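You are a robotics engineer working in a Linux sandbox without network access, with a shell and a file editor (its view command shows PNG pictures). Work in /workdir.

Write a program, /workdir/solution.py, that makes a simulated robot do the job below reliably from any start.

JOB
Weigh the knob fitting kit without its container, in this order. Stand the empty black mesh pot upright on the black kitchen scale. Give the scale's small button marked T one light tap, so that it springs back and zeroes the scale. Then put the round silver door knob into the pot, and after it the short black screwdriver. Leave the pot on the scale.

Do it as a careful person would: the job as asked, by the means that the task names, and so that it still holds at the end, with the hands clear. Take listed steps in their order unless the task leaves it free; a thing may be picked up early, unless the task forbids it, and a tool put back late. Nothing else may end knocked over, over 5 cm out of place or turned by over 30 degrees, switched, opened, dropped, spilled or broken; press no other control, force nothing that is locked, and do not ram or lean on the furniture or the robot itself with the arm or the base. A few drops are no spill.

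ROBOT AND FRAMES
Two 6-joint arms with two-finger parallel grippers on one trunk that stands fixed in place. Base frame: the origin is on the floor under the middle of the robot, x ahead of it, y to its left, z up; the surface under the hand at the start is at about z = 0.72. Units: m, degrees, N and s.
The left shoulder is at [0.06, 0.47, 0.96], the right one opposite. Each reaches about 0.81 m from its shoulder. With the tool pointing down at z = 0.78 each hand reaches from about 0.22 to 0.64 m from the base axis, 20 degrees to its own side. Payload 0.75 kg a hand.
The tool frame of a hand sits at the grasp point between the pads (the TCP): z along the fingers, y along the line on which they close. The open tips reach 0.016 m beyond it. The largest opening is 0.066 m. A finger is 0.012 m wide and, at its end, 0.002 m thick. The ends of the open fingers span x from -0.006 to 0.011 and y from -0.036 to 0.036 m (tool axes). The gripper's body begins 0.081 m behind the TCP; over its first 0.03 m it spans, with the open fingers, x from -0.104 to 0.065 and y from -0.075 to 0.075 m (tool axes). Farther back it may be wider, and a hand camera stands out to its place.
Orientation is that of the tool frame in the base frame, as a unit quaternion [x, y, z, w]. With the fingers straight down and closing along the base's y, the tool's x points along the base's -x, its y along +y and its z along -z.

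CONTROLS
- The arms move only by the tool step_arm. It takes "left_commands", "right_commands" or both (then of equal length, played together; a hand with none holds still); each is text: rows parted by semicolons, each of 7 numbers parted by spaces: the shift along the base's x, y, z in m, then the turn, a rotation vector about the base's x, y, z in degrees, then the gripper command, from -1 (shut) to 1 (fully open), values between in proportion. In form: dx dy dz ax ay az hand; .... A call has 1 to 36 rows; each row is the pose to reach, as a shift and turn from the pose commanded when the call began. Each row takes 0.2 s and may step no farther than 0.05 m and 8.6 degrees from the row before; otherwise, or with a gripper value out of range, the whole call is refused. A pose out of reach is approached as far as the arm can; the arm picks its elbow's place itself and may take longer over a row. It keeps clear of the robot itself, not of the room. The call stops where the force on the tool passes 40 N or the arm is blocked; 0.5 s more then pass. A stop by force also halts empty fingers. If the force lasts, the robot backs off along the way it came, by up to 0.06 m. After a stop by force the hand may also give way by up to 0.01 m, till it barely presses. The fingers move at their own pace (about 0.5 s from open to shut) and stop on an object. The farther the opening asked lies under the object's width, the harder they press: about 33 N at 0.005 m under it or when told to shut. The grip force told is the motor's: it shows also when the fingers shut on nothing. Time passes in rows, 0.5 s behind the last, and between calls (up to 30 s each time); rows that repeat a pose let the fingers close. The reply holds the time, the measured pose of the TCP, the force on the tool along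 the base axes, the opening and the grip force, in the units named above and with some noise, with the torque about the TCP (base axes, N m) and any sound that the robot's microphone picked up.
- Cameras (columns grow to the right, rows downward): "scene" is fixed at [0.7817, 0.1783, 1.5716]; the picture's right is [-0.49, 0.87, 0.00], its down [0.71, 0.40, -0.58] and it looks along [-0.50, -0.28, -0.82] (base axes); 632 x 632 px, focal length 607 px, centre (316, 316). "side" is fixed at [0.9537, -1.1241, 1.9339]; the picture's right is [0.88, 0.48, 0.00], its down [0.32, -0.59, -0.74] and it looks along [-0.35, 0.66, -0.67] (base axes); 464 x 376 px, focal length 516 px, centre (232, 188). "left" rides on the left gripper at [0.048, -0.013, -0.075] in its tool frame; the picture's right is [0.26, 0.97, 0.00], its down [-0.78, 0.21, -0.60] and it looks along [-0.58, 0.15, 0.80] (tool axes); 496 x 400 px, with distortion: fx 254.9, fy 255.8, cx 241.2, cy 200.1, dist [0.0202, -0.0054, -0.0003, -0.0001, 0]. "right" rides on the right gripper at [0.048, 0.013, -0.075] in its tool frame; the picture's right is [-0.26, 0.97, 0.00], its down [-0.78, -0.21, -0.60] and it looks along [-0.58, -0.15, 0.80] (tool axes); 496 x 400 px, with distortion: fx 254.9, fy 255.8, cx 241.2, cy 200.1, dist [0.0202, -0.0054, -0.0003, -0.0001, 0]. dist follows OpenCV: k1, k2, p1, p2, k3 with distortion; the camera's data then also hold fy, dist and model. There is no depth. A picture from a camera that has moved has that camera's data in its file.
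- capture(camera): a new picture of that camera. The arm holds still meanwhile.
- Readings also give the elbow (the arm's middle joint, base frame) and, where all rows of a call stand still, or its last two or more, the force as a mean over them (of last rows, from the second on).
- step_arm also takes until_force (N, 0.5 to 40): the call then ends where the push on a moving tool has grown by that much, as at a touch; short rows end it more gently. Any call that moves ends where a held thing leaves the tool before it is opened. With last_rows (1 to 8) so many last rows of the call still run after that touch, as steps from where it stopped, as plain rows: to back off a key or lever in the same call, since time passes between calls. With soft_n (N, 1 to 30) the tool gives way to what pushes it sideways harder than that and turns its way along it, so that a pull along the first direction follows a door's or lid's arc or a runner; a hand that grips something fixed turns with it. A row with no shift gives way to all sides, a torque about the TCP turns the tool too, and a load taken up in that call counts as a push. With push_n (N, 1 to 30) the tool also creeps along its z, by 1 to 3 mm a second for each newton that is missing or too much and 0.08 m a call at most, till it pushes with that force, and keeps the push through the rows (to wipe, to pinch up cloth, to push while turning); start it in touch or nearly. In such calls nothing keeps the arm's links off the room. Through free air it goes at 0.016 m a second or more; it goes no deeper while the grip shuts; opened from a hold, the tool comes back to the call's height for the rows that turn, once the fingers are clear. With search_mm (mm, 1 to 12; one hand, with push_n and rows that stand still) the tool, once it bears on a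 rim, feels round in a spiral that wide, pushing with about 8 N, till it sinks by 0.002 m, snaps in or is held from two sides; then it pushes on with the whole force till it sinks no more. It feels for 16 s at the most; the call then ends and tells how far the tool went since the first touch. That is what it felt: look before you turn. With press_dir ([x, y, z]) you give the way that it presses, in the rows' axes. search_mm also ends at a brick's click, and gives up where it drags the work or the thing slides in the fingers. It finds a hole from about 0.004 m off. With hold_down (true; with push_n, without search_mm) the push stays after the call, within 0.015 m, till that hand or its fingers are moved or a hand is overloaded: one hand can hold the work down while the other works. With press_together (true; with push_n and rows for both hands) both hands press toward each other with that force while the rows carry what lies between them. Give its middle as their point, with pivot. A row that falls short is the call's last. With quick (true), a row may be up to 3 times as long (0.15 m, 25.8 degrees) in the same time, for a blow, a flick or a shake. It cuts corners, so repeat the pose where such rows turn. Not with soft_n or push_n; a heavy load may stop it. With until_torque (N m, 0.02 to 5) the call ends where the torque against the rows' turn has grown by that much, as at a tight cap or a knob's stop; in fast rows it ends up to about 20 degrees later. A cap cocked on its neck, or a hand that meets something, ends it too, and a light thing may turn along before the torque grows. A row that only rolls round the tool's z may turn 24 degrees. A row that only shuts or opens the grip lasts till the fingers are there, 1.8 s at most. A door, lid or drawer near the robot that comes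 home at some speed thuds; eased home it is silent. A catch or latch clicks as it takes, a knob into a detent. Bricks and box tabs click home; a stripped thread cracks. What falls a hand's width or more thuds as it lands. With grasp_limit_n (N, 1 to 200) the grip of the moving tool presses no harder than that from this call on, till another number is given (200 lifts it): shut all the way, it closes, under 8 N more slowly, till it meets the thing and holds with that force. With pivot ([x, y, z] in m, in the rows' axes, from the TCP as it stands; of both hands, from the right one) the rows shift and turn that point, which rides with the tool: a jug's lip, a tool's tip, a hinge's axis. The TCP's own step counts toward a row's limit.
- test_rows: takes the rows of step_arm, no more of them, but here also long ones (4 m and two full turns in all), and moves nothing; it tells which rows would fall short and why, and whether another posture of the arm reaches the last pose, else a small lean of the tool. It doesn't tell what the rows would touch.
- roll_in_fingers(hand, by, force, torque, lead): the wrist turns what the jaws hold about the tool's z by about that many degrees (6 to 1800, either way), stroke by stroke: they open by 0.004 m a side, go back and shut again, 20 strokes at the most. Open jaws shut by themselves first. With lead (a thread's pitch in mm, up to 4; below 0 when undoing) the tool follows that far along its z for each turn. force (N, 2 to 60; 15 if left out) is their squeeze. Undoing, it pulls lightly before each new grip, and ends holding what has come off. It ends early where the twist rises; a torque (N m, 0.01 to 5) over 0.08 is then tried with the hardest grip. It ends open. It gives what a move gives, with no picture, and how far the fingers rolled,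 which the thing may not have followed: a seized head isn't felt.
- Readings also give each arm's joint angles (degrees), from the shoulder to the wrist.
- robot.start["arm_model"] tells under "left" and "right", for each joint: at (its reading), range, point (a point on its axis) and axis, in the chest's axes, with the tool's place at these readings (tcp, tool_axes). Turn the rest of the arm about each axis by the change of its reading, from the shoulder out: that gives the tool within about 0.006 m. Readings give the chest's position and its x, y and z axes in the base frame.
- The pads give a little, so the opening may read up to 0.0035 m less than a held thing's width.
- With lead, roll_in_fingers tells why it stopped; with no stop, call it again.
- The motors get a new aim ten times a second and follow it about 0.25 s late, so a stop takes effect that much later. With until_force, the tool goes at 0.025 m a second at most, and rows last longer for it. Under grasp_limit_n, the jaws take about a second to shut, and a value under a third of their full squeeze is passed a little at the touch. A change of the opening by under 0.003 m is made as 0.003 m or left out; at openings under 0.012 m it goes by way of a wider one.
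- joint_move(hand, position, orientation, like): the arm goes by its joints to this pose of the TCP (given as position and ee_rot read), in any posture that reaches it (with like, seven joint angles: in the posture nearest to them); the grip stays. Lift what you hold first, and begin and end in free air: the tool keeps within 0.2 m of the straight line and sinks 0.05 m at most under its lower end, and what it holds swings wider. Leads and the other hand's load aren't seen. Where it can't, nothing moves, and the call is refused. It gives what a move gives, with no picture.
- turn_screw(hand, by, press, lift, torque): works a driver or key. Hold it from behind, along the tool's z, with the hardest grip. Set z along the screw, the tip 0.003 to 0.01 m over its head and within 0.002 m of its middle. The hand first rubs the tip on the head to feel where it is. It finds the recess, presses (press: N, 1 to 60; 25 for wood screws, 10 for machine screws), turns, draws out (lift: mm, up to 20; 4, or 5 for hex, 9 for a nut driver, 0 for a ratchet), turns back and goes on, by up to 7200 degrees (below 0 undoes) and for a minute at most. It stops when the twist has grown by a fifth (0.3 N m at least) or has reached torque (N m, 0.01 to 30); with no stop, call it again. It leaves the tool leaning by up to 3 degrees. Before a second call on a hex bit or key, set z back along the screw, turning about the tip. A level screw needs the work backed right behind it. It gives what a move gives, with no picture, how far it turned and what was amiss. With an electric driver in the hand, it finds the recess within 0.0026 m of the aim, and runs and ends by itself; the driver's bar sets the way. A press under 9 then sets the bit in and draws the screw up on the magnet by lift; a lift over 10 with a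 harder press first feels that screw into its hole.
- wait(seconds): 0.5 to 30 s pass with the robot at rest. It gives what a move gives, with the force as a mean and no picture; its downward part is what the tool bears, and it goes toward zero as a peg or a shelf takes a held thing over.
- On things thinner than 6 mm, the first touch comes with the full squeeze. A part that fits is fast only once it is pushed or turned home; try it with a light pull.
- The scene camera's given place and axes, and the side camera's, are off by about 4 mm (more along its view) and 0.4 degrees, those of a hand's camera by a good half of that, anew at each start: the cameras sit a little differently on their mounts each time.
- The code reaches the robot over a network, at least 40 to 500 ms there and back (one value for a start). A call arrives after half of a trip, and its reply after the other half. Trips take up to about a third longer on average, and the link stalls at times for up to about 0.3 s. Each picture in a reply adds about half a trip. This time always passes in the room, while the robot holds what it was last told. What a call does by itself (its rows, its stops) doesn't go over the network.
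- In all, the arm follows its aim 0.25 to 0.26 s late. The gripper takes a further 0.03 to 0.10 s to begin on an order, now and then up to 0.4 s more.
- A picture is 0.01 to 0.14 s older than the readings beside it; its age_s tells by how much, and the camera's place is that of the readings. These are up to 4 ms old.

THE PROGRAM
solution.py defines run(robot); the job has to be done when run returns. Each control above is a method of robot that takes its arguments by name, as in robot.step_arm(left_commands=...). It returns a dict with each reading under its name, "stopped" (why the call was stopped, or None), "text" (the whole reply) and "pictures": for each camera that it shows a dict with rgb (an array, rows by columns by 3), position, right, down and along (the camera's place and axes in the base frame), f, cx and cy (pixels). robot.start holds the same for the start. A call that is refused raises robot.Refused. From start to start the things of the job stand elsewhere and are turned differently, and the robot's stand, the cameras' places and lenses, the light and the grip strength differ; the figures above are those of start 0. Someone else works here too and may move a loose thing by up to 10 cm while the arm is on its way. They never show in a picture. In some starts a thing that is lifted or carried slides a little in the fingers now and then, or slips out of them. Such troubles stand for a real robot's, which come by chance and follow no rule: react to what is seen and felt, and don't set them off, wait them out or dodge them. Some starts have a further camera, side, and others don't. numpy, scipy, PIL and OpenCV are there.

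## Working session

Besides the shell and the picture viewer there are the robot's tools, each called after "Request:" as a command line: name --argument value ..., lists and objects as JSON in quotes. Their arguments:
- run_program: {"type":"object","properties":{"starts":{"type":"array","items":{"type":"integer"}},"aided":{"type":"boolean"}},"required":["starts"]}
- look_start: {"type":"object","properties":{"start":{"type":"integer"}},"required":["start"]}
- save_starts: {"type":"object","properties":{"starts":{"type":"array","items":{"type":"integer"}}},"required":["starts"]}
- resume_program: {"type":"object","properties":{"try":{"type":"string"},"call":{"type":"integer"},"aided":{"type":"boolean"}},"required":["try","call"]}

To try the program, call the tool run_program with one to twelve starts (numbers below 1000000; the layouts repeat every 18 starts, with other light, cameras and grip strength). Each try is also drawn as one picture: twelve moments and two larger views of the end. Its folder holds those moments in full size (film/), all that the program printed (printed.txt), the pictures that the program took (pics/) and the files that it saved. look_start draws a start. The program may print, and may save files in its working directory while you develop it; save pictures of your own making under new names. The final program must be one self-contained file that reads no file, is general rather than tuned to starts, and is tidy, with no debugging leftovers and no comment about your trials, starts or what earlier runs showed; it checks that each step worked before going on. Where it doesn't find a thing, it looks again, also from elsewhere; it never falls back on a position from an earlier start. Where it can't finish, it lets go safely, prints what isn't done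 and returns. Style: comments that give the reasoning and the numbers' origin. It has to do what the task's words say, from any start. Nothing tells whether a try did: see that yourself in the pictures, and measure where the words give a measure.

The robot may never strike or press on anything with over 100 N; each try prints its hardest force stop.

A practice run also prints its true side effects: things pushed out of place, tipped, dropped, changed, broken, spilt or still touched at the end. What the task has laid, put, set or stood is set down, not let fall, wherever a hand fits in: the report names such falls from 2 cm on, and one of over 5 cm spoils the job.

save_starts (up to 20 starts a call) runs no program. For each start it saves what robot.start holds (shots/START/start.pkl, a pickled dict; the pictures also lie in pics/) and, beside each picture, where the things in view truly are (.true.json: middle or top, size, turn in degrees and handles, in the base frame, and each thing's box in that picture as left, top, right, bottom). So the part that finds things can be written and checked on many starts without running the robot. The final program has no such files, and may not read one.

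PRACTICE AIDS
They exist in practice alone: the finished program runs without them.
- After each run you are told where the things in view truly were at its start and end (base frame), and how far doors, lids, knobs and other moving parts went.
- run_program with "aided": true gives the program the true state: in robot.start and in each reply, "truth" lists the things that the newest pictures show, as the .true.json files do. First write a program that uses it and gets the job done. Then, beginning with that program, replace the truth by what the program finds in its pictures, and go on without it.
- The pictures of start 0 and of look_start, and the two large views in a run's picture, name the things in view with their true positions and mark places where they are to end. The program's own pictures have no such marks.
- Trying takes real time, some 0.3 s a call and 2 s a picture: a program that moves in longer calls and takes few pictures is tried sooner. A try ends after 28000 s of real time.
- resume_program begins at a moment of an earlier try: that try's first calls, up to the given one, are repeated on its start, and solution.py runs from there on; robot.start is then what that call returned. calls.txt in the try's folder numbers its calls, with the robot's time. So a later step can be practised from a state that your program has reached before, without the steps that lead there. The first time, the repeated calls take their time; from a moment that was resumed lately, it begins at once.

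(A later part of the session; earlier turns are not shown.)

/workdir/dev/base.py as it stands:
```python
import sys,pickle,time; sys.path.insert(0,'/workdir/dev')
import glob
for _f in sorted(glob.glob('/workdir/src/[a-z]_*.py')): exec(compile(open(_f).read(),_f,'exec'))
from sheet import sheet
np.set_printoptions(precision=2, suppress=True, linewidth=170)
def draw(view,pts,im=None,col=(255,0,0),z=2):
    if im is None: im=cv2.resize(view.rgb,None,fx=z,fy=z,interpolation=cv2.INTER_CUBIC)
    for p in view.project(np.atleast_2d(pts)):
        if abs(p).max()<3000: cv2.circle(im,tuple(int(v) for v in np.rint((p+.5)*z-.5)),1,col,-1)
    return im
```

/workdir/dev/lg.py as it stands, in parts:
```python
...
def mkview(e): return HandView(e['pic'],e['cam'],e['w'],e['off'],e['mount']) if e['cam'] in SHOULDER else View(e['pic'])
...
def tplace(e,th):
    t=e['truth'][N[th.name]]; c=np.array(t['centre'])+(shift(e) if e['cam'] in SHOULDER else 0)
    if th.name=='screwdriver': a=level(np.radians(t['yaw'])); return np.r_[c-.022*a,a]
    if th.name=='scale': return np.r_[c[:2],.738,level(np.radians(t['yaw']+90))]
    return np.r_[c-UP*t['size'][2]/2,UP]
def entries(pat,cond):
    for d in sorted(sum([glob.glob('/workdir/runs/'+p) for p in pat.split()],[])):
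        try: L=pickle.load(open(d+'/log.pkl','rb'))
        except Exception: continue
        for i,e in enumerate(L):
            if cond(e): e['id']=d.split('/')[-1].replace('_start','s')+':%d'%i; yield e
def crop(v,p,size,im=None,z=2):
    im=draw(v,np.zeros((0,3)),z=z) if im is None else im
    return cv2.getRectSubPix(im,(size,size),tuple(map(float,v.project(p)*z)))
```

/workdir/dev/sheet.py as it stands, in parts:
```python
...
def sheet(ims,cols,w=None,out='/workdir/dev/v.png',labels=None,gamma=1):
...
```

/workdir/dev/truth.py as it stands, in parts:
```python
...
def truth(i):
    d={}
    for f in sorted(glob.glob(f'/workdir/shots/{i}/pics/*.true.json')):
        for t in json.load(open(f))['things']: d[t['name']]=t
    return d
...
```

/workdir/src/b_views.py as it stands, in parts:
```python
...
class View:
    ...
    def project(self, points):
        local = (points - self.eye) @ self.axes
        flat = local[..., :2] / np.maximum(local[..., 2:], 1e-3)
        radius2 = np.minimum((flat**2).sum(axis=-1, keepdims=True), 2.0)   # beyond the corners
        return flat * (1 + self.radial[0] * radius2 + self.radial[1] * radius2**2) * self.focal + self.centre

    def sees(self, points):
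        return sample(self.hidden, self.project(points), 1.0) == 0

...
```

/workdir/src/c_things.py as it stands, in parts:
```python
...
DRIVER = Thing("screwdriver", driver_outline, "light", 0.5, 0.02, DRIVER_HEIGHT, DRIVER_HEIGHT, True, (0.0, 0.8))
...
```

```bash
cd /workdir && for f in lg.py p1.py p2.py a14.py a17.py a21.py a22.py q.py truth.py sheet.py; do echo "## $f"; cat dev/$f; done; ls runs runs/010_start3 runs/010_start3/pics | head -80
```

```text
## lg.py
exec(open('/workdir/dev/base.py').read())
N={'pot':'pen pot','knob':'spare door knob','screwdriver':'stubby screwdriver','scale':'kitchen scale'}
def mkview(e): return HandView(e['pic'],e['cam'],e['w'],e['off'],e['mount']) if e['cam'] in SHOULDER else View(e['pic'])
def shift(e): return e['places']['scale'][:3]-np.r_[e['truth']['kitchen scale']['centre'][:2],.738]
def tplace(e,th):
    t=e['truth'][N[th.name]]; c=np.array(t['centre'])+(shift(e) if e['cam'] in SHOULDER else 0)
    if th.name=='screwdriver': a=level(np.radians(t['yaw'])); return np.r_[c-.022*a,a]
    if th.name=='scale': return np.r_[c[:2],.738,level(np.radians(t['yaw']+90))]
    return np.r_[c-UP*t['size'][2]/2,UP]
def entries(pat,cond):
    for d in sorted(sum([glob.glob('/workdir/runs/'+p) for p in pat.split()],[])):
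        try: L=pickle.load(open(d+'/log.pkl','rb'))
        except Exception: continue
        for i,e in enumerate(L):
            if cond(e): e['id']=d.split('/')[-1].replace('_start','s')+':%d'%i; yield e
def crop(v,p,size,im=None,z=2):
    im=draw(v,np.zeros((0,3)),z=z) if im is None else im
    return cv2.getRectSubPix(im,(size,size),tuple(map(float,v.project(p)*z)))
## p1.py
exec(open('/workdir/dev/base.py').read())
from truth import truth
def desc(side,tips,axes): q=np.degrees(inverse(side,tcp_for(tips,axes),axes)); return 'lean%d q%d,%d,%d e%.1f'%(np.degrees(np.arccos(-axes[2,2])),q[3],q[4],q[5],ease(side,tips,axes))
for st in range(18):
    T=truth(st); sc=np.r_[T['kitchen scale']['centre'][:2],.738,1,0,0]; spot=on_scale(sc,PAN); spot=spot+.025*unit((SHOULDER['left']-spot)*[1,1,0]); pot=upright(spot); t0=time.time()
    p0=upright(np.r_[T['pen pot']['centre'][:2],.72]); g=plan_pinch('right',p0,spot); _,tp,ax=plan_stand('right',in_hand(p0,g.tips,g.axes),spot); o='%d pot %s > %s | tap %s'%(st,desc('right',g.tips,g.axes),desc('right',tp,ax),desc('right',*plan_tap('right',on_scale(sc,BUTTON),pot)))
    t=T['stubby screwdriver']; a=level(np.radians(t['yaw']))
    for th,pl in((KNOB,upright(np.r_[T['spare door knob']['centre'][:2],.72])),(DRIVER,np.r_[np.array(t['centre'])-.022*a,a])):
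        try:
            g=plan_grasp('left',th,pl,pot); h=in_hand(pl,g.tips,g.axes); c,tp,ax=plan_drop('left',th,h,g.width,pot); p2=from_hand(h,tp,ax)
            o+='\n     %s w%d %s > %s fall %d depth %d tilt %d'%(th.name[:4],g.width*1e3,desc('left',g.tips,g.axes),desc('left',tp,ax),(solid_points(th,p2)[:,2].min()-.741)*1e3,(.836-tp[2])*1e3,np.degrees(np.arccos(abs(p2[5]))))
        except Setback as e: o+=' '+str(e)
    print(o,'t%.1f'%(time.time()-t0))
## p2.py
exec(open('/workdir/dev/base.py').read())
def desc(side,tips,axes): q=np.degrees(inverse(side,tcp_for(tips,axes),axes)); return 'l%d%s q%d,%d,%d e%.1f'%(np.degrees(np.arccos(-axes[2,2])),'A' if axes[2,0]<0 else 'B',q[3],q[4],q[5],ease(side,tips,axes))
for sc,pos in(((.45,-.1),(.4,.15)),((.5,-.05),(.57,.12)),((.4,0),(.32,.3)),((.45,0),(.5,.25)),((.45,-.1),(.52,.03))):
    spot=on_scale(np.r_[sc,.738,1,0,0],PAN); pot=upright(spot+.025*unit((SHOULDER['left']-spot)*[1,1,0])); print(sc,pos)
    for yaw in range(-180,180,30):
        pl=np.r_[pos,.736,level(np.radians(yaw))]; t0=time.time(); th=DRIVER
        try:
            g=plan_grasp('left',th,pl,pot); h=in_hand(pl,g.tips,g.axes); c,tp,ax=plan_drop('left',th,h,g.width,pot); p2=from_hand(h,tp,ax)
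            print('   ',yaw,'%s > %s fall %d depth %d tilt %d t%.1f'%(desc('left',g.tips,g.axes),desc('left',tp,ax),(solid_points(th,p2)[:,2].min()-.741)*1e3,(.836-tp[2])*1e3,np.degrees(np.arccos(abs(p2[5]))),time.time()-t0))
        except Setback as e: print('   ',yaw,e)
## a14.py
exec(open('/workdir/dev/base.py').read())
from truth import truth; from mont import load
NAMES={'pot':'pen pot','knob':'spare door knob','screwdriver':'stubby screwdriver','scale':'kitchen scale'}
for st in map(int,sys.argv[1:]):
    S=load(st); T=truth(st); o=''; t0=time.time()
    for cam in('scene','side'):
        if cam not in S['pictures']: continue
        v=View(S['pictures'][cam]); o+=' |'
        for th in(SCALE,POT,KNOB,DRIVER):
            t=T[NAMES[th.name]]; c=np.array(t['centre']); yaw=t['yaw']+(90 if th is SCALE else 0)
            if th is DRIVER: c-=.022*level(np.radians(yaw))
            good=[0];bad=[0]
            for s in search(v,th,(.22,-.6),(.72,.6)):
                d=np.linalg.norm(s.place[:2]-c[:2])*1e3; y=(np.degrees(np.arctan2(s.place[4],s.place[3]))-yaw+180)%360-180 if th.lies else 0
                (good if d<20 and abs(y)<25 else bad).append(s.score)
            o+=' %s%s %.2f/%.2f'%('!!' if max(good)<=max(bad) else '  ',th.name[:3],max(good),max(bad))
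    print(st,o,'t%.1f'%(time.time()-t0))
## a17.py
exec(open('/workdir/dev/base.py').read())
N={'pot':'pen pot','knob':'spare door knob','screwdriver':'stubby screwdriver'}
for d in sys.argv[1:]:
    L=pickle.load(open(d+'/log.pkl','rb')); o=d[5:]
    for i,e in enumerate(L):
        if e['load'] and e['pose']:
            n,h=e['load']; t=e['truth'][N[n]]; p=from_hand(h,*e['pose']); ds=e['places']['scale'][:3]-np.r_[e['truth']['kitchen scale']['centre'][:2],.738]
            c=p[:3]+p[3:]*{'pot':.049,'knob':.014,'screwdriver':.022}[n]-ds
            ex=np.degrees(np.arcsin(abs(p[5]))) if n=='screwdriver' else np.degrees(np.arccos(p[5]))
            if 'measure' in e['tag'] or n!='pot' and 'put_in' in e['tag'] and 'measure' not in L[i+1]['tag']: o+='\n   %d %s w%.1f off %s tilt %s expected %.0f'%(i,n,e['w']*1e3,((np.array(t['centre'])-c)*1e3).round(),t['tilt'],ex)
    print(o)
## a21.py
exec(open('/workdir/dev/lg.py').read())
rng=np.random.default_rng(0); R=refine; last=[]
def refine(*a,**k): last.append(R(*a,**k)); return last[-1]
def S(v,th,p,r): last.clear(); sight(v,th,p,r); return max(last,key=lambda s:s.score)
res={}
for e in entries(sys.argv[1],lambda e:e['tag'].startswith(('inspect','close_in'))):
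    v=mkview(e); v.scale=e['places']['scale']
    for th in(POT,KNOB,DRIVER):
        t=e['truth'].get(N[th.name]); p=tplace(e,th) if t else None
        if not t or t['tilt']>3 or (th is not POT and p[2]-shift(e)[2]>.737+(th is DRIVER)*.003): continue
        d=np.linalg.norm(p[:3]-v.eye)
        if d>.33 or v.sees(th.outline(p,v.eye).points).mean()<.55: continue
        t0=time.time(); q=p+np.r_[.007*level(rng.uniform(0,7)),0,0,0]; q[3:]=turn_z(rng.uniform(-.15,.15))@q[3:]; s=S(v,th,q,.01); t0=time.time()-t0
        f=S(v,th,p+np.r_[.04*level(rng.uniform(0,7)),0,0,0],.01).score
        res.setdefault((th.name,e['tag'][:7],'near' if v.eye[2]<.93 else 'far'),[]).append((s.score,f,*((s.place-p)[:3]*1e3),np.degrees(np.arccos(min(1,s.place[3:]@p[3:]))),t0))
        if s.score<th.proof+.07 or f>th.proof-.07: print(e['id'],th.name,e['tag'][:8],'d%.2f s%.2f v%.2f false %.2f'%(d,s.score,s.in_view,f))
for k,a in res.items(): a=np.array(a); print(k,len(a),'score min %.2f med %.2f false max %.2f'%(a[:,0].min(),np.median(a[:,0]),a[:,1].max()),'err mean',a[:,2:6].mean(0).round(1),'max',abs(a[:,2:6]).max(0).round(1),'t%.2f'%a[:,6].max())
## a22.py
exec(open('/workdir/dev/lg.py').read())
ims=[];lab=[]
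for e in entries('010_*',lambda e:e['tag'].startswith('close_in')):
    if e['id'] not in sys.argv[1:]: continue
    v=mkview(e); v.scale=e['places']['scale']; p=tplace(e,DRIVER); s=refine(v,DRIVER,p,.004); o=DRIVER.outline(s.place,v.eye); z=4 if v.eye[2]>.93 else 2
    im=draw(v,o.points[o.shown],z=z); draw(v,DRIVER.outline(p,v.eye).points[::3],im,(0,255,0),z)
    ims.append(crop(v,p[:3]+.025*p[3:],420,im,z)); lab.append(e['id']+' %.2f'%s.score); print(e['id'],e['truth'][N['screwdriver']],((s.place-p)*1e3).round())
sheet(ims,4,labels=lab)
## q.py
import sys,pickle; sys.path.insert(0,'/workdir/dev')
from sheet import sheet
L=pickle.load(open(sys.argv[1]+'/log.pkl','rb')); ids=[int(a) for a in sys.argv[4:]]
sheet([L[i]['pic']['rgb'] for i in ids],int(sys.argv[2]),int(sys.argv[3]),labels=[f"{i} {L[i]['tag']}" for i in ids],gamma=.8)
## truth.py
import json,glob
def truth(i):
    d={}
    for f in sorted(glob.glob(f'/workdir/shots/{i}/pics/*.true.json')):
        for t in json.load(open(f))['things']: d[t['name']]=t
    return d
if __name__=='__main__':
    for i in range(18):
        d=truth(i); print(i)
        for k,t in d.items(): print('   ',k,{a:b for a,b in t.items() if a not in('name','box','moves','axis','now')})
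## sheet.py
import numpy as np,cv2
def sheet(ims,cols,w=None,out='/workdir/dev/v.png',labels=None,gamma=1):
    ims=[np.ascontiguousarray(i[:,:,::-1]) for i in ims]
    w=w or ims[0].shape[1]; h=int(round(ims[0].shape[0]*w/ims[0].shape[1]))
    ims=[cv2.resize(i,(w,h),interpolation=cv2.INTER_AREA if i.shape[1]>w else cv2.INTER_CUBIC) for i in ims]
    if gamma!=1: ims=[(255*(i/255.)**gamma).astype(np.uint8) for i in ims]
    for k,i in enumerate(ims): cv2.putText(i,str(labels[k] if labels else k),(4,16),0,.5,(0,0,255),1)
    while len(ims)%cols: ims.append(np.zeros_like(ims[0]))
    cv2.imwrite(out,np.vstack([np.hstack(ims[k:k+cols]) for k in range(0,len(ims),cols)]))
runs:
002_start1
003_start12
003_start7
004_start0
005_start0
006_start9
007_start9
008_start1
008_start14
008_start8
009_start1
010_start0
010_start1
010_start2
010_start3
010_start4
010_start5

runs/010_start3:
calls.txt
film
film.png
joints.pkl
log.pkl
o.txt
pics
printed.txt
solution.py

runs/010_start3/pics:
000_left.json
000_left.png
000_right.json
000_right.png
000_scene.json
000_scene.png
000_side.json
000_side.png
003_scene.json
003_scene.png
004_side.json
004_side.png
006_left.json
006_left.png
009_left.json
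009_left.png
011_left.json
011_left.png
013_right.json
013_right.png
017_right.json
017_right.png
020_right.json
020_right.png
022_scene.json
022_scene.png
023_side.json
023_side.png
025_right.json
025_right.png
028_right.json
028_right.png
034_right.json
034_right.png
036_right.json
036_right.png
037_right.json
037_right.png
047_right.json
047_right.png
049_right.json
049_right.png
053_right.json
053_right.png
061_right.json
061_right.png
064_right.json
064_right.png
066_right.json
```

View /workdir/start0/pics/000_scene.png

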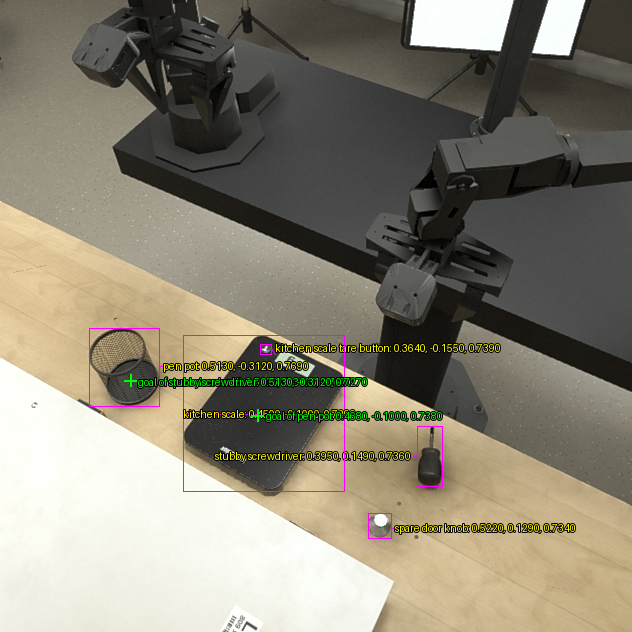

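```bash
cd /workdir && export OMP_NUM_THREADS=1 && python3 - <<'E'
import sys; sys.path.insert(0,'dev')
from truth import truth
for i in range(18):
    T=truth(i); f=lambda n:'%.3f,%.3f'%tuple(T[n]['centre'][:2])
    print(i,'scale',f('kitchen scale'),'pot',f('pen pot'),'knob',f('spare door knob'),'sd',f('stubby screwdriver'),T['stubby screwdriver']['yaw'])
print(T.keys()); print(T['stubby screwdriver']); print(T['pen pot'])
E
python3 dev/p1.py
```

```text
0 scale 0.450,-0.100 pot 0.513,-0.312 knob 0.522,0.129 sd 0.395,0.149 -160.0
1 scale 0.450,0.000 pot 0.447,-0.160 knob 0.358,0.274 sd 0.496,0.202 42.0
2 scale 0.450,-0.100 pot 0.391,-0.299 knob 0.396,0.099 sd 0.498,0.168 -100.0
3 scale 0.450,0.000 pot 0.445,-0.189 knob 0.361,0.203 sd 0.416,0.304 -123.0
4 scale 0.500,0.000 pot 0.549,-0.177 knob 0.496,0.216 sd 0.572,0.288 -178.0
5 scale 0.500,-0.050 pot 0.564,-0.327 knob 0.517,0.239 sd 0.571,0.125 72.0
6 scale 0.400,-0.050 pot 0.435,-0.363 knob 0.375,0.152 sd 0.439,0.142 77.0
7 scale 0.400,-0.050 pot 0.367,-0.243 knob 0.315,0.226 sd 0.442,0.267 166.0
8 scale 0.450,-0.050 pot 0.497,-0.346 knob 0.398,0.166 sd 0.484,0.237 112.0
9 scale 0.450,-0.100 pot 0.418,-0.283 knob 0.523,0.058 sd 0.479,0.213 -133.0
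10 scale 0.450,-0.050 pot 0.487,-0.345 knob 0.346,0.167 sd 0.495,0.099 42.0
11 scale 0.450,0.000 pot 0.421,-0.263 knob 0.549,0.124 sd 0.530,0.248 -85.0
12 scale 0.450,-0.050 pot 0.407,-0.256 knob 0.500,0.080 sd 0.456,0.175 -42.0
13 scale 0.400,-0.100 pot 0.450,-0.355 knob 0.488,0.128 sd 0.392,0.167 154.0
14 scale 0.400,-0.050 pot 0.448,-0.354 knob 0.388,0.148 sd 0.376,0.245 39.0
15 scale 0.450,-0.050 pot 0.484,-0.364 knob 0.389,0.254 sd 0.508,0.213 131.0
16 scale 0.500,-0.050 pot 0.559,-0.325 knob 0.511,0.211 sd 0.583,0.291 154.0
17 scale 0.400,-0.050 pot 0.373,-0.368 knob 0.384,0.258 sd 0.375,0.101 -91.0
dict_keys(['pen pot', 'kitchen scale pan', 'kitchen scale tare button', 'spare door knob', 'stubby screwdriver', 'kitchen scale'])
{'name': 'stubby screwdriver', 'centre': [0.375, 0.101, 0.736], 'size': [0.095, 0.036, 0.033], 'yaw': -91.0, 'tilt': 0, 'foot_top_z': [0.72, 0.753], 'handles': [[0.375, 0.127, 0.736]], 'box': [244, 271, 290, 293]}
{'name': 'pen pot', 'centre': [0.373, -0.368, 0.769], 'size': [0.08, 0.08, 0.098], 'yaw': -94.0, 'tilt': 0, 'foot_top_z': [0.72, 0.818], 'box': [55, 178, 100, 233]}
0 pot lean0 q0,59,-4 e1.0 > lean0 q0,75,-3 e1.0 | tap lean20 q-33,29,79 e0.8
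     knob w15 lean24 q-23,35,51 e1.0 > lean33 q0,43,0 e0.5 fall 50 depth 24 tilt 8
     scre w34 lean14 q-13,63,-47 e1.0 > lean54 q61,34,-81 e0.9 fall 26 depth 4 tilt 21 t0.8
1 pot lean15 q2,38,-6 e1.0 > lean15 q-11,65,49 e1.0 | tap lean20 q-21,32,50 e0.9
     knob w15 lean0 q0,34,0 e1.0 > lean6 q0,73,0 e0.4 fall 39 depth 37 tilt 6
     scre w34 lean16 q22,39,-99 e0.7 > lean57 q65,63,71 e0.8 fall 30 depth -1 tilt 18 t0.6
2 pot lean0 q0,46,-5 e1.0 > lean0 q0,75,-3 e1.0 | tap lean20 q-33,29,79 e0.8
     knob w15 lean24 q-35,33,80 e0.9 > lean33 q0,43,0 e0.5 fall 50 depth 24 tilt 8
     scre w34 lean14 q-18,50,-93 e0.8 > lean54 q61,34,-81 e0.9 fall 26 depth 4 tilt 21 t0.8
3 pot lean15 q2,35,-6 e1.0 > lean15 q-11,65,49 e1.0 | tap lean20 q-21,32,50 e0.9
     knob w15 lean6 q-7,34,53 e1.0 > lean6 q0,73,0 e0.4 fall 40 depth 37 tilt 0
     scre w34 lean14 q-19,45,-55 e1.0 > lean54 q-70,46,105 e0.7 fall 26 depth 4 tilt 21 t0.7
4 pot lean25 q14,37,-31 e1.0 > lean25 q-15,53,37 e1.0 | tap lean20 q-18,36,47 e1.0
     knob w15 lean18 q-22,37,67 e1.0 > lean21 q0,55,0 e0.8 fall 42 depth 33 tilt 3
     scre w34 lean8 q-8,64,-14 e1.0 > lean54 q-65,47,97 e0.8 fall 35 depth 4 tilt 36 t0.6
5 pot lean15 q1,42,-5 e1.0 > lean15 q-8,61,32 e1.0 | tap lean25 q-35,35,80 e0.9
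     knob w15 lean24 q-33,35,78 e1.0 > lean29 q0,47,0 e0.4 fall 48 depth 26 tilt 5
     scre w34 lean16 q12,57,-118 e0.2 > lean57 q64,50,87 e0.8 fall 35 depth -1 tilt 27 t0.7
6 pot lean0 q0,48,-5 e1.0 > lean0 q0,74,10 e1.0 | tap lean20 q-32,30,78 e0.8
     knob w15 lean6 q-2,37,17 e1.0 > lean9 q0,70,0 e0.4 fall 40 depth 36 tilt 3
     scre w34 lean15 q12,70,-130 e0.4 > lean57 q64,63,73 e0.8 fall 30 depth -1 tilt 17 t0.6
7 pot lean0 q0,47,-5 e1.0 > lean0 q0,74,10 e1.0 | tap lean20 q-32,30,78 e0.8
     knob w15 lean6 q11,32,-87 e0.9 > lean9 q0,70,0 e0.4 fall 40 depth 36 tilt 3
     scre w34 lean14 q-3,70,-10 e1.0 > lean54 q69,46,-103 e0.7 fall 26 depth 4 tilt 20 t0.7
8 pot lean0 q0,55,-4 e1.0 > lean0 q0,75,57 e1.0 | tap lean20 q-28,33,74 e1.0
     knob w15 lean18 q-27,31,73 e0.9 > lean21 q0,56,0 e0.6 fall 42 depth 33 tilt 3
     scre w34 lean14 q8,76,30 e1.0 > lean54 q-64,48,95 e0.8 fall 26 depth 4 tilt 20 t0.7
9 pot lean0 q0,49,-5 e1.0 > lean0 q0,75,-3 e1.0 | tap lean20 q-33,29,79 e0.8
     knob w15 lean24 q0,36,0 e1.0 > lean33 q0,43,0 e0.5 fall 50 depth 24 tilt 8
     scre w34 lean14 q-15,61,-60 e1.0 > lean54 q61,34,-81 e0.9 fall 26 depth 4 tilt 20 t0.6
10 pot lean0 q0,54,-4 e1.0 > lean0 q0,75,57 e1.0 | tap lean20 q-28,33,74 e1.0
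     knob w15 lean18 q-30,33,93 e0.8 > lean21 q0,56,0 e0.6 fall 42 depth 33 tilt 3 the screwdriver lies out of reach t0.6
11 pot lean15 q15,36,-50 e1.0 > lean15 q-11,65,49 e1.0 | tap lean20 q-21,32,50 e0.9
     knob w15 lean11 q-4,54,18 e1.0 > lean9 q0,67,0 e0.9 fall 40 depth 36 tilt 3
     scre w34 lean15 q-19,45,81 e0.9 > lean57 q65,63,71 e0.8 fall 30 depth -1 tilt 17 t0.6
12 pot lean0 q0,49,-5 e1.0 > lean0 q0,75,57 e1.0 | tap lean20 q-28,33,74 e1.0
     knob w15 lean24 q-25,46,67 e1.0 > lean21 q0,56,0 e0.6 fall 42 depth 33 tilt 3
     scre w34 lean16 q-22,27,27 e0.7 > lean57 q61,66,80 e0.9 fall 30 depth -1 tilt 17 t0.6
13 pot lean0 q0,49,-5 e1.0 > lean0 q0,68,-4 e1.0 | tap lean20 q-35,33,98 e0.7
     knob w15 lean24 q-29,40,72 e1.0 > lean24 q0,54,0 e0.4 fall 44 depth 32 tilt 0
     scre w34 lean14 q-3,73,-12 e1.0 > lean54 q62,49,-92 e0.8 fall 26 depth 4 tilt 20 t0.8
14 pot lean0 q0,49,-5 e1.0 > lean0 q0,74,10 e1.0 | tap lean20 q-32,30,78 e0.8
     knob w15 lean6 q2,39,-17 e1.0 > lean9 q0,70,0 e0.4 fall 40 depth 36 tilt 3
     scre w34 lean14 q26,35,70 e1.0 > lean54 q69,46,-103 e0.7 fall 26 depth 4 tilt 20 t0.7
15 pot lean0 q0,53,-5 e1.0 > lean0 q0,75,57 e1.0 | tap lean20 q-28,33,74 e1.0
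     knob w15 lean18 q-33,31,96 e0.8 > lean21 q0,56,0 e0.6 fall 42 depth 33 tilt 3
     scre w34 lean11 q10,73,10 e0.8 > lean54 q64,48,-95 e0.8 fall 29 depth 4 tilt 28 t0.7
16 pot lean15 q1,41,-5 e1.0 > lean15 q-8,61,32 e1.0 | tap lean25 q-35,35,80 e0.9
     knob w15 lean24 q-32,36,76 e1.0 > lean29 q0,47,0 e0.4 fall 48 depth 26 tilt 5 the screwdriver lies out of reach t0.7
17 pot lean0 q0,41,-6 e1.0 > lean0 q0,74,10 e1.0 | tap lean20 q-32,30,78 e0.8
     knob w15 lean6 q-9,34,70 e1.0 > lean9 q0,70,0 e0.4 fall 40 depth 36 tilt 3
     scre w34 lean15 q-20,33,65 e1.0 > lean57 q64,63,73 e0.8 fall 30 depth -1 tilt 17 t0.7
```

```bash
cd /workdir && cat runs/010_start3/o.txt | cut -c1-150 | head -220; cat runs/010_start3/printed.txt | head
```

```text
  3   3.1 pic 0 scene leads<calibrate<attempt
  4   3.1 pic 1 side leads<calibrate<attempt
  4   3.1     search scale s0.99 [-10.3  -8.9   1.7] a0 tilt0 | s0.62 [-11.2  -9.7   0.8] a179 tilt0 | s0.32 [13.1 11.6 -2.9] a88 tilt0 (0.8s)
  4   3.1     search scale s0.83 [ 7.4 -5.8  0.7] a0 tilt0 | s0.45 [ 7.1 -6.2  0.4] a180 tilt0 | s0.40 [   7.2 -594.1    1.2] a98 tilt0 (1.0s)
  5   6.2     grip 66.0 -> 66.0 miss [ 0.3 -0.9 -1.5] 
  6   6.2 pic 2 left study_scale<calibrate<attempt
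  7   9.5     follow l 13 rows miss [-3.  -1.7 -1.6] w66.0 travel 
  8   9.5 pic 3 left study_scale<calibrate<attempt
  9  12.7     follow l 12 rows miss [0.8 0.5 0.7] w66.0 travel 
 10  12.7 pic 4 left study_scale<calibrate<attempt
 10  12.7     fit_mount [ 4.1 -1.6 -3.8] 0.79 
 11  14.2     grip 66.0 -> 66.0 miss [ 0.4  0.9 -1.4] 
 12  14.2 pic 5 right study_scale<calibrate<attempt
 13  17.3     follow l 12 rows miss [-0.2  0.4  0.5] w66.0 park 
 14  20.3     follow r 12 rows miss [-2.1 -2.  -1.3] w66.0 travel 
 15  20.3 pic 6 right study_scale<calibrate<attempt
 16  23.5     follow r 12 rows miss [0.5 1.8 2.4] w66.0 travel 
 17  23.5 pic 7 right study_scale<calibrate<attempt
 17  23.5     fit_mount [-2.1  2.   1.8] 0.84 
 17  23.5     fit_offsets [-0.   0.  -0.1  0.1 -0.5  2.6] [-1.  -0.2 -0.2  2.8  0.4  1.8] [ 1.8 -1.   1.7] a1 tilt0 misfit 0.30 
 18  27.0     follow r 12 rows miss [1.  1.3 5.8] w66.0 park 
 19  27.0 pic 8 scene leads<take<stand_pot<attempt
 20  27.0 pic 9 side leads<take<stand_pot<attempt
 20  27.0     search pot s0.95 [-6.6 -8.8  2.7] a0 tilt0 | s0.12 [-178.6  300.2   -1.6] a0 tilt0 | s0.11 [-23.4 496.   -1.6] a0 tilt0 
 20  27.0     search pot s0.26 [175.  -39.5  -2.1] a0 tilt0 | s0.18 [ -56.5 -377.2   -1.3] a0 tilt0 | s0.16 [  26.3 -275.7   -1.9] a0 tilt0 (0.6s)
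 21  30.7     follow r 9 rows miss [ 0.6 -1.4 -0.9] w66.0 travel 
 22  30.7 pic 10 right close_in<take<stand_pot<attempt
 22  30.7     refine pot s0.90 v0.87 [-0.8  1.   0.4] a0 tilt0 
 22  30.7     plan lean 15 width 3.0 
 23  33.2     follow r 8 rows miss [ 2.8 -1.2 -1.6] w32.0 travel 
 24  33.2 pic 11 right close_in<take<stand_pot<attempt
 24  33.2     refine pot s0.58 v0.53 [ 0.3  2.3 -1.9] a0 tilt0 
 25  34.7     follow r 3 rows miss [ 0.3  1.3 -1.7] w32.0 take 
 26  35.9     follow r 3 rows miss [-0.9 -0.1 -1.4] w32.0 take 
 27  37.1     grip 0.0 -> 3.1 miss [-1.1 -0.1 -1.7] 
 28  38.5     follow r 4 rows miss [-3.  -1.2 -6.2] w3.1 take 
 29  38.5 pic 12 right measure_load<take<stand_pot<attempt
 29  38.5     refine pot s0.30 v0.33 [ 0.8  1.7 -0.3] a1 tilt1 
 30  42.6     follow r 16 rows miss [-0.9  0.7  0.7] w3.1 travel 
 31  42.6 pic 13 right stand_pot<attempt
 31  42.6     refine scale s0.38 v0.23 [-0.2  1.6 -0.6] a0 tilt0 
 32  42.6 pic 14 right measure_load<stand_pot<attempt
 32  42.6     refine pot s0.26 v0.33 [ 0.7  1.8 -1.4] a2 tilt1 
 33  44.1     follow r 2 rows miss [-0.8 -0.  -0.8] w2.9 stand_pot 
 34  44.9     follow r 1 rows miss [ 1.2 -0.3 -0.5] w2.9 lower 
 35  45.7     follow r 1 rows miss [1.2 0.4 0.1] w2.9 lower 
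 36  46.5     follow r 1 rows miss [-0.3 -1.4 -0.9] w2.9 lower 
 37  47.3     follow r 1 rows miss [ 1.3 -0.  -0.1] w2.9 lower 
 38  48.5     grip 32.0 -> 32.0 miss [ 0.8  0.6 -1. ] 
 39  49.9     follow r 4 rows miss [-1.2 -2.8 -7.1] w32.0 stand_pot 
 40  49.9 pic 15 right stand_pot<attempt
 40  49.9     refine pot s0.53 v0.58 [-1.8  1.2 -0. ] a0 tilt0 
 41  52.5     follow r 9 rows miss [-2.5 -1.5 -1.2] w66.0 travel 
 42  52.5 pic 16 right inspect<stand_pot<attempt
 42  52.5     refine scale s0.96 v0.90 [-0.1  1.3 -0.5] a0 tilt0 
 42  52.5     refine pot s0.37 v1.00 [-1.   1.2 -0.4] a0 tilt0 
 42  52.5     shows_zero False width 47.5 
 43  56.2     follow r 14 rows miss [3.9 1.5 5.9] w0.0 travel 
 44  57.0     follow r 1 rows miss [1.8 0.1 1.3] w0.0 travel 
 45  57.0 pic 17 right zero_scale<attempt
 45  57.0     refine scale s0.88 v0.53 [-0.1  1.2 -1.1] a0 tilt0 
 46  58.6     follow r 4 rows miss [-1.6  0.  -0.4] w0.0 zero_scale 
 47  59.4     follow r 1 rows miss [-1.8 -0.3 -1.5] w0.0 zero_scale 
 48  60.2     follow r 1 rows miss [-0.4 -1.  -1.8] w0.0 zero_scale 
 49  61.0     follow r 1 rows miss [ 0.8 -0.5 -0.5] w0.0 zero_scale 
 50  63.0     follow r 7 rows miss [ 3.1  1.  -0.7] w0.0 zero_scale 
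 51  66.6     follow r 15 rows miss [1.1 0.3 1.9] w66.0 travel 
 52  66.6 pic 18 right inspect<zero_scale<attempt
 52  66.6     refine scale s0.96 v0.88 [-0.1  1.2 -0.2] a0 tilt0 
 52  66.6     refine pot s0.36 v1.00 [-0.9  1.2 -0.2] a0 tilt0 
 53  69.5     follow r 10 rows miss [ 1.8 -0.7 -2.3] w66.0 travel 
 54  69.5 pic 19 right inspect<zero_scale<attempt
 54  69.5     refine scale s0.97 v0.92 [ 0.6  1.3 -0.4] a0 tilt0 
 54  69.5     refine pot s0.49 v1.00 [-0.4  0.4 -0.2] a0 tilt0 
 54  69.5     shows_zero False width 47.5 
 54  69.5 SETBACK the scale doesn't show zero
 55  74.2     follow r 19 rows miss [-2.  -1.8  1.2] w0.0 travel 
 56  74.2 pic 20 right zero_scale<attempt
 56  74.2     refine scale s0.88 v0.53 [-0.2  1.2 -1.6] a0 tilt0 
 57  75.8     follow r 4 rows miss [ 1.6  0.6 -1.1] w0.0 zero_scale 
 58  76.6     follow r 1 rows miss [ 0.1  2.  -1.3] w0.0 zero_scale 
 59  77.4     follow r 1 rows miss [ 0.8  1.2 -0.4] w0.0 zero_scale 
 60  79.4 SOUND zero_scale<attempt ['heard: click'] ['heard'] click
 60  79.4     follow r 7 rows miss [-0.9 -3.3 -0.1] w0.0 zero_scale 
 61  83.0     follow r 15 rows miss [ 0.2 -0.2 -1.2] w66.0 travel 
 62  83.0 pic 21 right inspect<zero_scale<attempt
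 62  83.0     refine scale s0.96 v0.89 [-0.2  0.7 -0.6] a0 tilt0 
 62  83.0     refine pot s0.38 v1.00 [-1.2  0.6 -0.3] a0 tilt0 
 62  83.0     shows_zero True width 28.5 
 63  86.5     follow r 13 rows miss [-4.2  0.9  4.5] w66.0 park 
 64  86.5 pic 22 scene leads<take<put_in<attempt
 65  86.5 pic 23 side leads<take<put_in<attempt
 65  86.5     search knob s0.87 [-14.7  -4.2  -1.8] a0 tilt0 | s0.27 [213.2  57.8  -1.7] a0 tilt0 | s0.19 [-67.3 247.6  -1.7] a0 tilt0 
 65  86.5     search knob s0.67 [ 5.1 -4.2 -1.8] a0 tilt0 | s0.47 [309.4 206.2  -1.7] a0 tilt0 | s0.46 [329.3 218.1  -1.7] a0 tilt0 (0.6s)
 66  91.3     follow l 9 rows miss [-2.  3. -1.] w66.0 travel 
 67  91.3 pic 24 left close_in<take<put_in
 67  91.3     refine knob s0.75 v1.00 [ 0.8 -0.3 -2.6] a0 tilt0 
 67  91.3     plan lean 6 width 15.8 
 68  95.0     follow l 12 rows miss [ 2.9 -1.9  1.1] w34.0 travel 
 69  95.0 pic 25 left close_in<take<put_in<attempt
 69  95.0     refine knob s0.64 v1.00 [ 0.8  1.1 -0.3] a0 tilt0 
 70  96.2     follow l 2 rows miss [ 1.  -0.3  1.1] w34.0 take 
 71  97.4     follow l 3 rows miss [ 0.5 -0.3 -0.7] w34.0 take 
 72  98.6     grip 0.0 -> 14.1 miss [ 0.6  0.2 -1.2] 
 73 100.0     follow l 4 rows miss [-0.7  0.9 -2.6] w14.1 take 
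 74 100.0 pic 26 left measure_load<take<put_in<attempt
 74 100.0     refine knob s0.73 v0.60 [-0.   1.3 -0.1] a2 tilt1 
 74 100.0     plan_drop lean 6 fall 39 
 75 103.9     follow l 14 rows miss [-0.6 -1.  -2.7] w14.1 travel 
 76 103.9 pic 27 left put_in<attempt
 76 103.9     refine pot s0.09 v0.78 [-1.5 15.1 -0.7] a0 tilt0 
 77 103.9 pic 28 left measure_load<put_in<attempt
 77 103.9     refine knob s0.16 v0.58 [0.8 1.2 1.4] a0 tilt0 
 78 106.2     follow l 6 rows miss [-1.8  0.1 -3. ] w14.1 put_in 
 79 107.1     follow l 1 rows miss [-1.1  0.2 -2.1] w14.1 put_in 
 80 108.3     follow l 3 rows miss [ 0.4 -0.2 -1.1] w14.1 put_in 
 81 108.3 pic 29 left put_in<attempt
 82 110.1     grip 19.1 -> 19.0 miss [ 0.4 -0.1 -1.3] 
 83 110.1 pic 30 left put_in<attempt
 84 112.2     follow l 7 rows miss [ 1.2  0.8 -8.2] w19.0 put_in 
 85 114.2     follow l 7 rows miss [-0.9  3.1  2.2] w66.0 travel 
 86 114.2 pic 31 left inspect<put_in<attempt
 86 114.2     refine scale s0.90 v0.94 [ 0.4  0.3 -0. ] a0 tilt0 
 86 114.2     refine pot s0.19 v1.00 [ 0.5  1.2 -0.5] a0 tilt0 
 86 114.2     same_reading False 
 87 117.7     follow l 13 rows miss [ 2.7 -3.1  6.9] w66.0 park 
 88 117.7 pic 32 scene leads<take<put_in<attempt
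 89 117.7 pic 33 side leads<take<put_in<attempt
 89 117.7     search screwdriver s0.81 [-13.2  -0.8  -2.1] a5 tilt0 | s0.73 [ -80.3 -269.6   -1.6] a17 tilt0 | s0.62 [ -86.6 -369.    -1.5] a138 tilt0
 89 117.7     search screwdriver s0.82 [ 4.9 -2.4 -2.1] a5 tilt0 | s0.59 [-8.9  9.4 -1.8] a12 tilt0 | s0.51 [ 166.9 -168.1   -2. ] a46 tilt0 (1.4s)
 90 122.9     follow l 7 rows miss [1.5 3.2 2.8] w66.0 travel 
 91 122.9 pic 34 left close_in<take<put_in
 91 122.9     refine screwdriver s0.69 v1.00 [-1.7 -1.  -1.6] a5 tilt0 
 91 122.9     plan lean 15 width 5.6 
 92 130.3     follow l 20 rows miss [ 1.  -0.8  0.5] w26.0 travel 
 93 130.3 pic 35 left close_in<take<put_in<attempt
 93 130.3     refine screwdriver s0.20 v0.85 [ 1.5  1.7 -1. ] a7 tilt0 
 94 137.8     follow l 20 rows miss [ 0.4  1.2 -0.4] w66.0 travel 
 95 137.8 pic 36 left close_in<take<put_in
 95 137.8     refine screwdriver s0.65 v1.00 [-2.3 -1.3 -0.8] a5 tilt0 
 95 137.8     plan lean 15 width 5.6 
 96 145.2     follow l 20 rows miss [-2.4 -0.3 -0.2] w26.0 travel 
 97 145.2 pic 37 left close_in<take<put_in<attempt
 97 145.2     refine screwdriver s0.32 v0.83 [1.4 1.3 0.5] a5 tilt0 
 98 152.5     follow l 20 rows miss [ 1.7  1.2 -0.8] w66.0 travel 
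 99 152.5 pic 38 left close_in<take<put_in
 99 152.5     refine screwdriver s0.75 v1.00 [-0.7  2.3  0.9] a5 tilt0 
 99 152.5     plan lean 15 width 5.6 
100 159.7     follow l 19 rows miss [-0.3 -2.4  3.1] w26.0 travel 
101 159.7 pic 39 left close_in<take<put_in<attempt
101 159.7     refine screwdriver s0.43 v0.79 [ 7.3 10.7  2.2] a7 tilt0 
102 166.8     follow l 19 rows miss [ 0.9  1.6 -0.8] w66.0 travel 
103 166.8 pic 40 left close_in<take<put_in
103 166.8     refine screwdriver s0.74 v1.00 [-1.   2.3  1.8] a5 tilt0 
103 166.8     plan lean 15 width 5.6 
104 174.0     follow l 19 rows miss [-0.4  1.  -2. ] w26.0 travel 
105 174.0 pic 41 left close_in<take<put_in<attempt
105 174.0     refine screwdriver s0.42 v0.81 [ 6.8 10.6  3.1] a7 tilt0 
106 181.1     follow l 19 rows miss [ 0.4 -1.   0.7] w66.0 travel 
107 181.1 pic 42 left close_in<take<put_in
107 181.1     refine screwdriver s0.70 v1.00 [-0.   1.9 -0.4] a6 tilt0 
107 181.1     plan lean 15 width 5.6 
108 188.6     follow l 20 rows miss [ 0.4  0.5 -0.5] w26.0 travel 
109 188.6 pic 43 left close_in<take<put_in<attempt
109 188.6     refine screwdriver s0.44 v0.81 [ 6.9 10.9  0.2] a6 tilt0 
110 195.9     follow l 20 rows miss [-0.5 -0.6  0.3] w66.0 travel 
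111 195.9 pic 44 left close_in<take<put_in
111 195.9     refine screwdriver s0.75 v1.00 [-0.6  2.2  0.5] a5 tilt0 
111 195.9     plan lean 15 width 5.6 
112 203.2     follow l 19 rows miss [ 2.1 -1.1  2.3] w26.0 travel 
113 203.2 pic 45 left close_in<take<put_in<attempt
113 203.2     refine screwdriver s0.42 v0.81 [ 7.2 11.4  0.4] a6 tilt0 
114 210.3     follow l 19 rows miss [-1.4  1.2 -3.1] w66.0 travel 
115 210.3 pic 46 left close_in<take<put_in
115 210.3     refine screwdriver s0.73 v1.00 [-1.2  2.9  2. ] a5 tilt0 
115 210.3     plan lean 15 width 5.6 
116 217.6     follow l 19 rows miss [ 0.  -1.4  0.4] w26.0 travel 
117 217.6 pic 47 left close_in<take<put_in<attempt
117 217.6     refine screwdriver s0.44 v0.79 [ 7.  10.6  3.3] a7 tilt0 
118 224.7     follow l 19 rows miss [-1.   1.7 -0.8] w66.0 travel 
119 224.7 pic 48 left close_in<take<put_in
119 224.7     refine screwdriver s0.72 v1.00 [-1.8  3.   3.5] a5 tilt0 
119 224.7     plan lean 15 width 5.6 
120 231.9     follow l 19 rows miss [ 0.9 -1.4  2. ] w26.0 travel 
121 231.9 pic 49 left close_in<take<put_in<attempt
121 231.9     refine screwdriver s0.43 v0.81 [ 7.2 10.9  3.8] a7 tilt0 
122 236.6     follow l 19 rows miss [-2.9  2.6 -4.6] w66.0 travel 
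123 236.6 pic 50 left close_in<take<put_in
123 236.6     refine screwdriver s0.38 v1.00 [ -70.4 -262.    -2.5] a18 tilt0 
123 236.6     search screwdriver s0.59 [ 165.9 -485.2   -0.9] a81 tilt0 | s0.57 [ 171.1 -484.    -2. ] a76 tilt0 | s0.57 [ 182.6 -305.4   -1.5] a58 ti
124 241.4     follow l 12 rows miss [ 0.8 -1.3  1.9] w66.0 park 
125 244.4     follow r 12 rows miss [-1.6 -3.6 -3.4] w66.0 travel 
126 244.4 pic 51 right close_in<take<put_in
126 244.4     refine screwdriver s0.04 v1.00 [ 151.4 -495.9   -0.9] a63 tilt0 
126 244.4     search screwdriver s0.43 [ 165.1 -488.6   -2.4] a161 tilt0 | s0.42 [ 165.3 -538.2   -1.8] a160 tilt0 | s0.42 [ 165.2 -567.3   -1.7] a47 
127 247.9     follow r 5 rows miss [ 3.4 -1.5 -3.5] w66.0 travel 
128 247.9 pic 52 right close_in<take<put_in
128 247.9     refine screwdriver s0.42 v1.00 [ 164.8 -515.9   -2.4] a161 tilt0 
128 247.9     search screwdriver s0.42 [ 164.9 -547.2   -1.8] a160 tilt0 | s0.41 [ 164.8 -591.9   -2.1] a161 tilt0 | s0.40 [ 164.3 -500.9   -1.8] a161
129 251.6     follow r 6 rows miss [ 0.9 -1.1 -1.5] w66.0 travel 
130 251.6 pic 53 right close_in<take<put_in
130 251.6     refine screwdriver s0.45 v1.00 [ 166.  -560.5   -2. ] a161 tilt0 
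130 251.6     search screwdriver s0.48 [ 173.1 -780.6   -1.5] a155 tilt0 | s0.45 [ 166.5 -679.2   -1.9] a47 tilt0 | s0.45 [ 166.1 -559.7   -2.1] a161 
131 256.4     follow r 11 rows miss [-0.8  2.7  5.6] w66.0 park 
132 258.6     follow l 8 rows miss [ 1.2  0.8 -3.8] w66.0 travel 
133 258.6 pic 54 left leads<take<put_in
133 258.6     search screwdriver s0.90 [ 0.5  0.1 -4. ] a1 tilt0 | s0.54 [-4.   3.6 -2.5] a5 tilt0 | s0.53 [238.2  64.6  -1.7] a124 tilt0 (1.5s)
134 262.6     follow l 9 rows miss [0.9 2.6 1.5] w66.0 travel 
135 262.6 pic 55 left close_in<take<put_in
135 262.6     refine screwdriver s0.64 v1.00 [-1.8  2.2 -5.4] a1 tilt0 
135 262.6     plan lean 15 width 5.6 
136 269.6     follow l 19 rows miss [ 0.  -1.1  1.4] w26.0 travel 
137 269.6 pic 56 left close_in<take<put_in<attempt
137 269.6     refine screwdriver s0.51 v0.86 [ 2.   0.  -3.5] a2 tilt0 
138 270.9     follow l 2 rows miss [ 0.4  1.6 -0.7] w26.0 take 
139 272.1     follow l 3 rows miss [-0.2 -2.4  1.1] w26.0 take 
140 272.9     follow l 1 rows miss [ 1.7 -0.   0.3] w26.0 take 
141 274.1     grip 0.0 -> 4.9 miss [ 1.8  0.4 -0. ] 
142 275.6     follow l 4 rows miss [-5.4  2.4 -4.6] w4.9 take 
143 275.6 pic 57 left measure_load<take<put_in<attempt
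```

```bash
cd /workdir && export OMP_NUM_THREADS=1 && cat > dev/a23.py <<'E'
exec(open('/workdir/dev/lg.py').read())
ims=[];lab=[]
for e in entries(sys.argv[1],lambda e:e['tag'].startswith('close_in') and e['cam']=='left'):
    if len(sys.argv)>2 and e['id'] not in sys.argv[2:]: continue
    v=mkview(e); p=tplace(e,DRIVER)
    if np.linalg.norm(p[:3]-v.eye)>.3 or not v.sees(p[None,:3])[0] or np.linalg.norm(v.project(p[:3])-v.centre)>130: continue
    z=4 if v.eye[2]>.93 else 2
    im=cv2.resize(v.rgb,None,fx=z,fy=z,interpolation=cv2.INTER_CUBIC)
    ims.append(crop(v,p[:3]+.025*p[3:],400,im,z)); lab.append(e['id'])
print(lab); sheet(ims[:16],4,labels=lab,gamma=.8)
E
python3 dev/a23.py '010_start[01245] 009*'
```

```text
['009s1:22', '009s1:31', '010s0:36', '010s1:22', '010s1:31', '010s2:21', '010s2:31', '010s4:32', '010s5:32']
```

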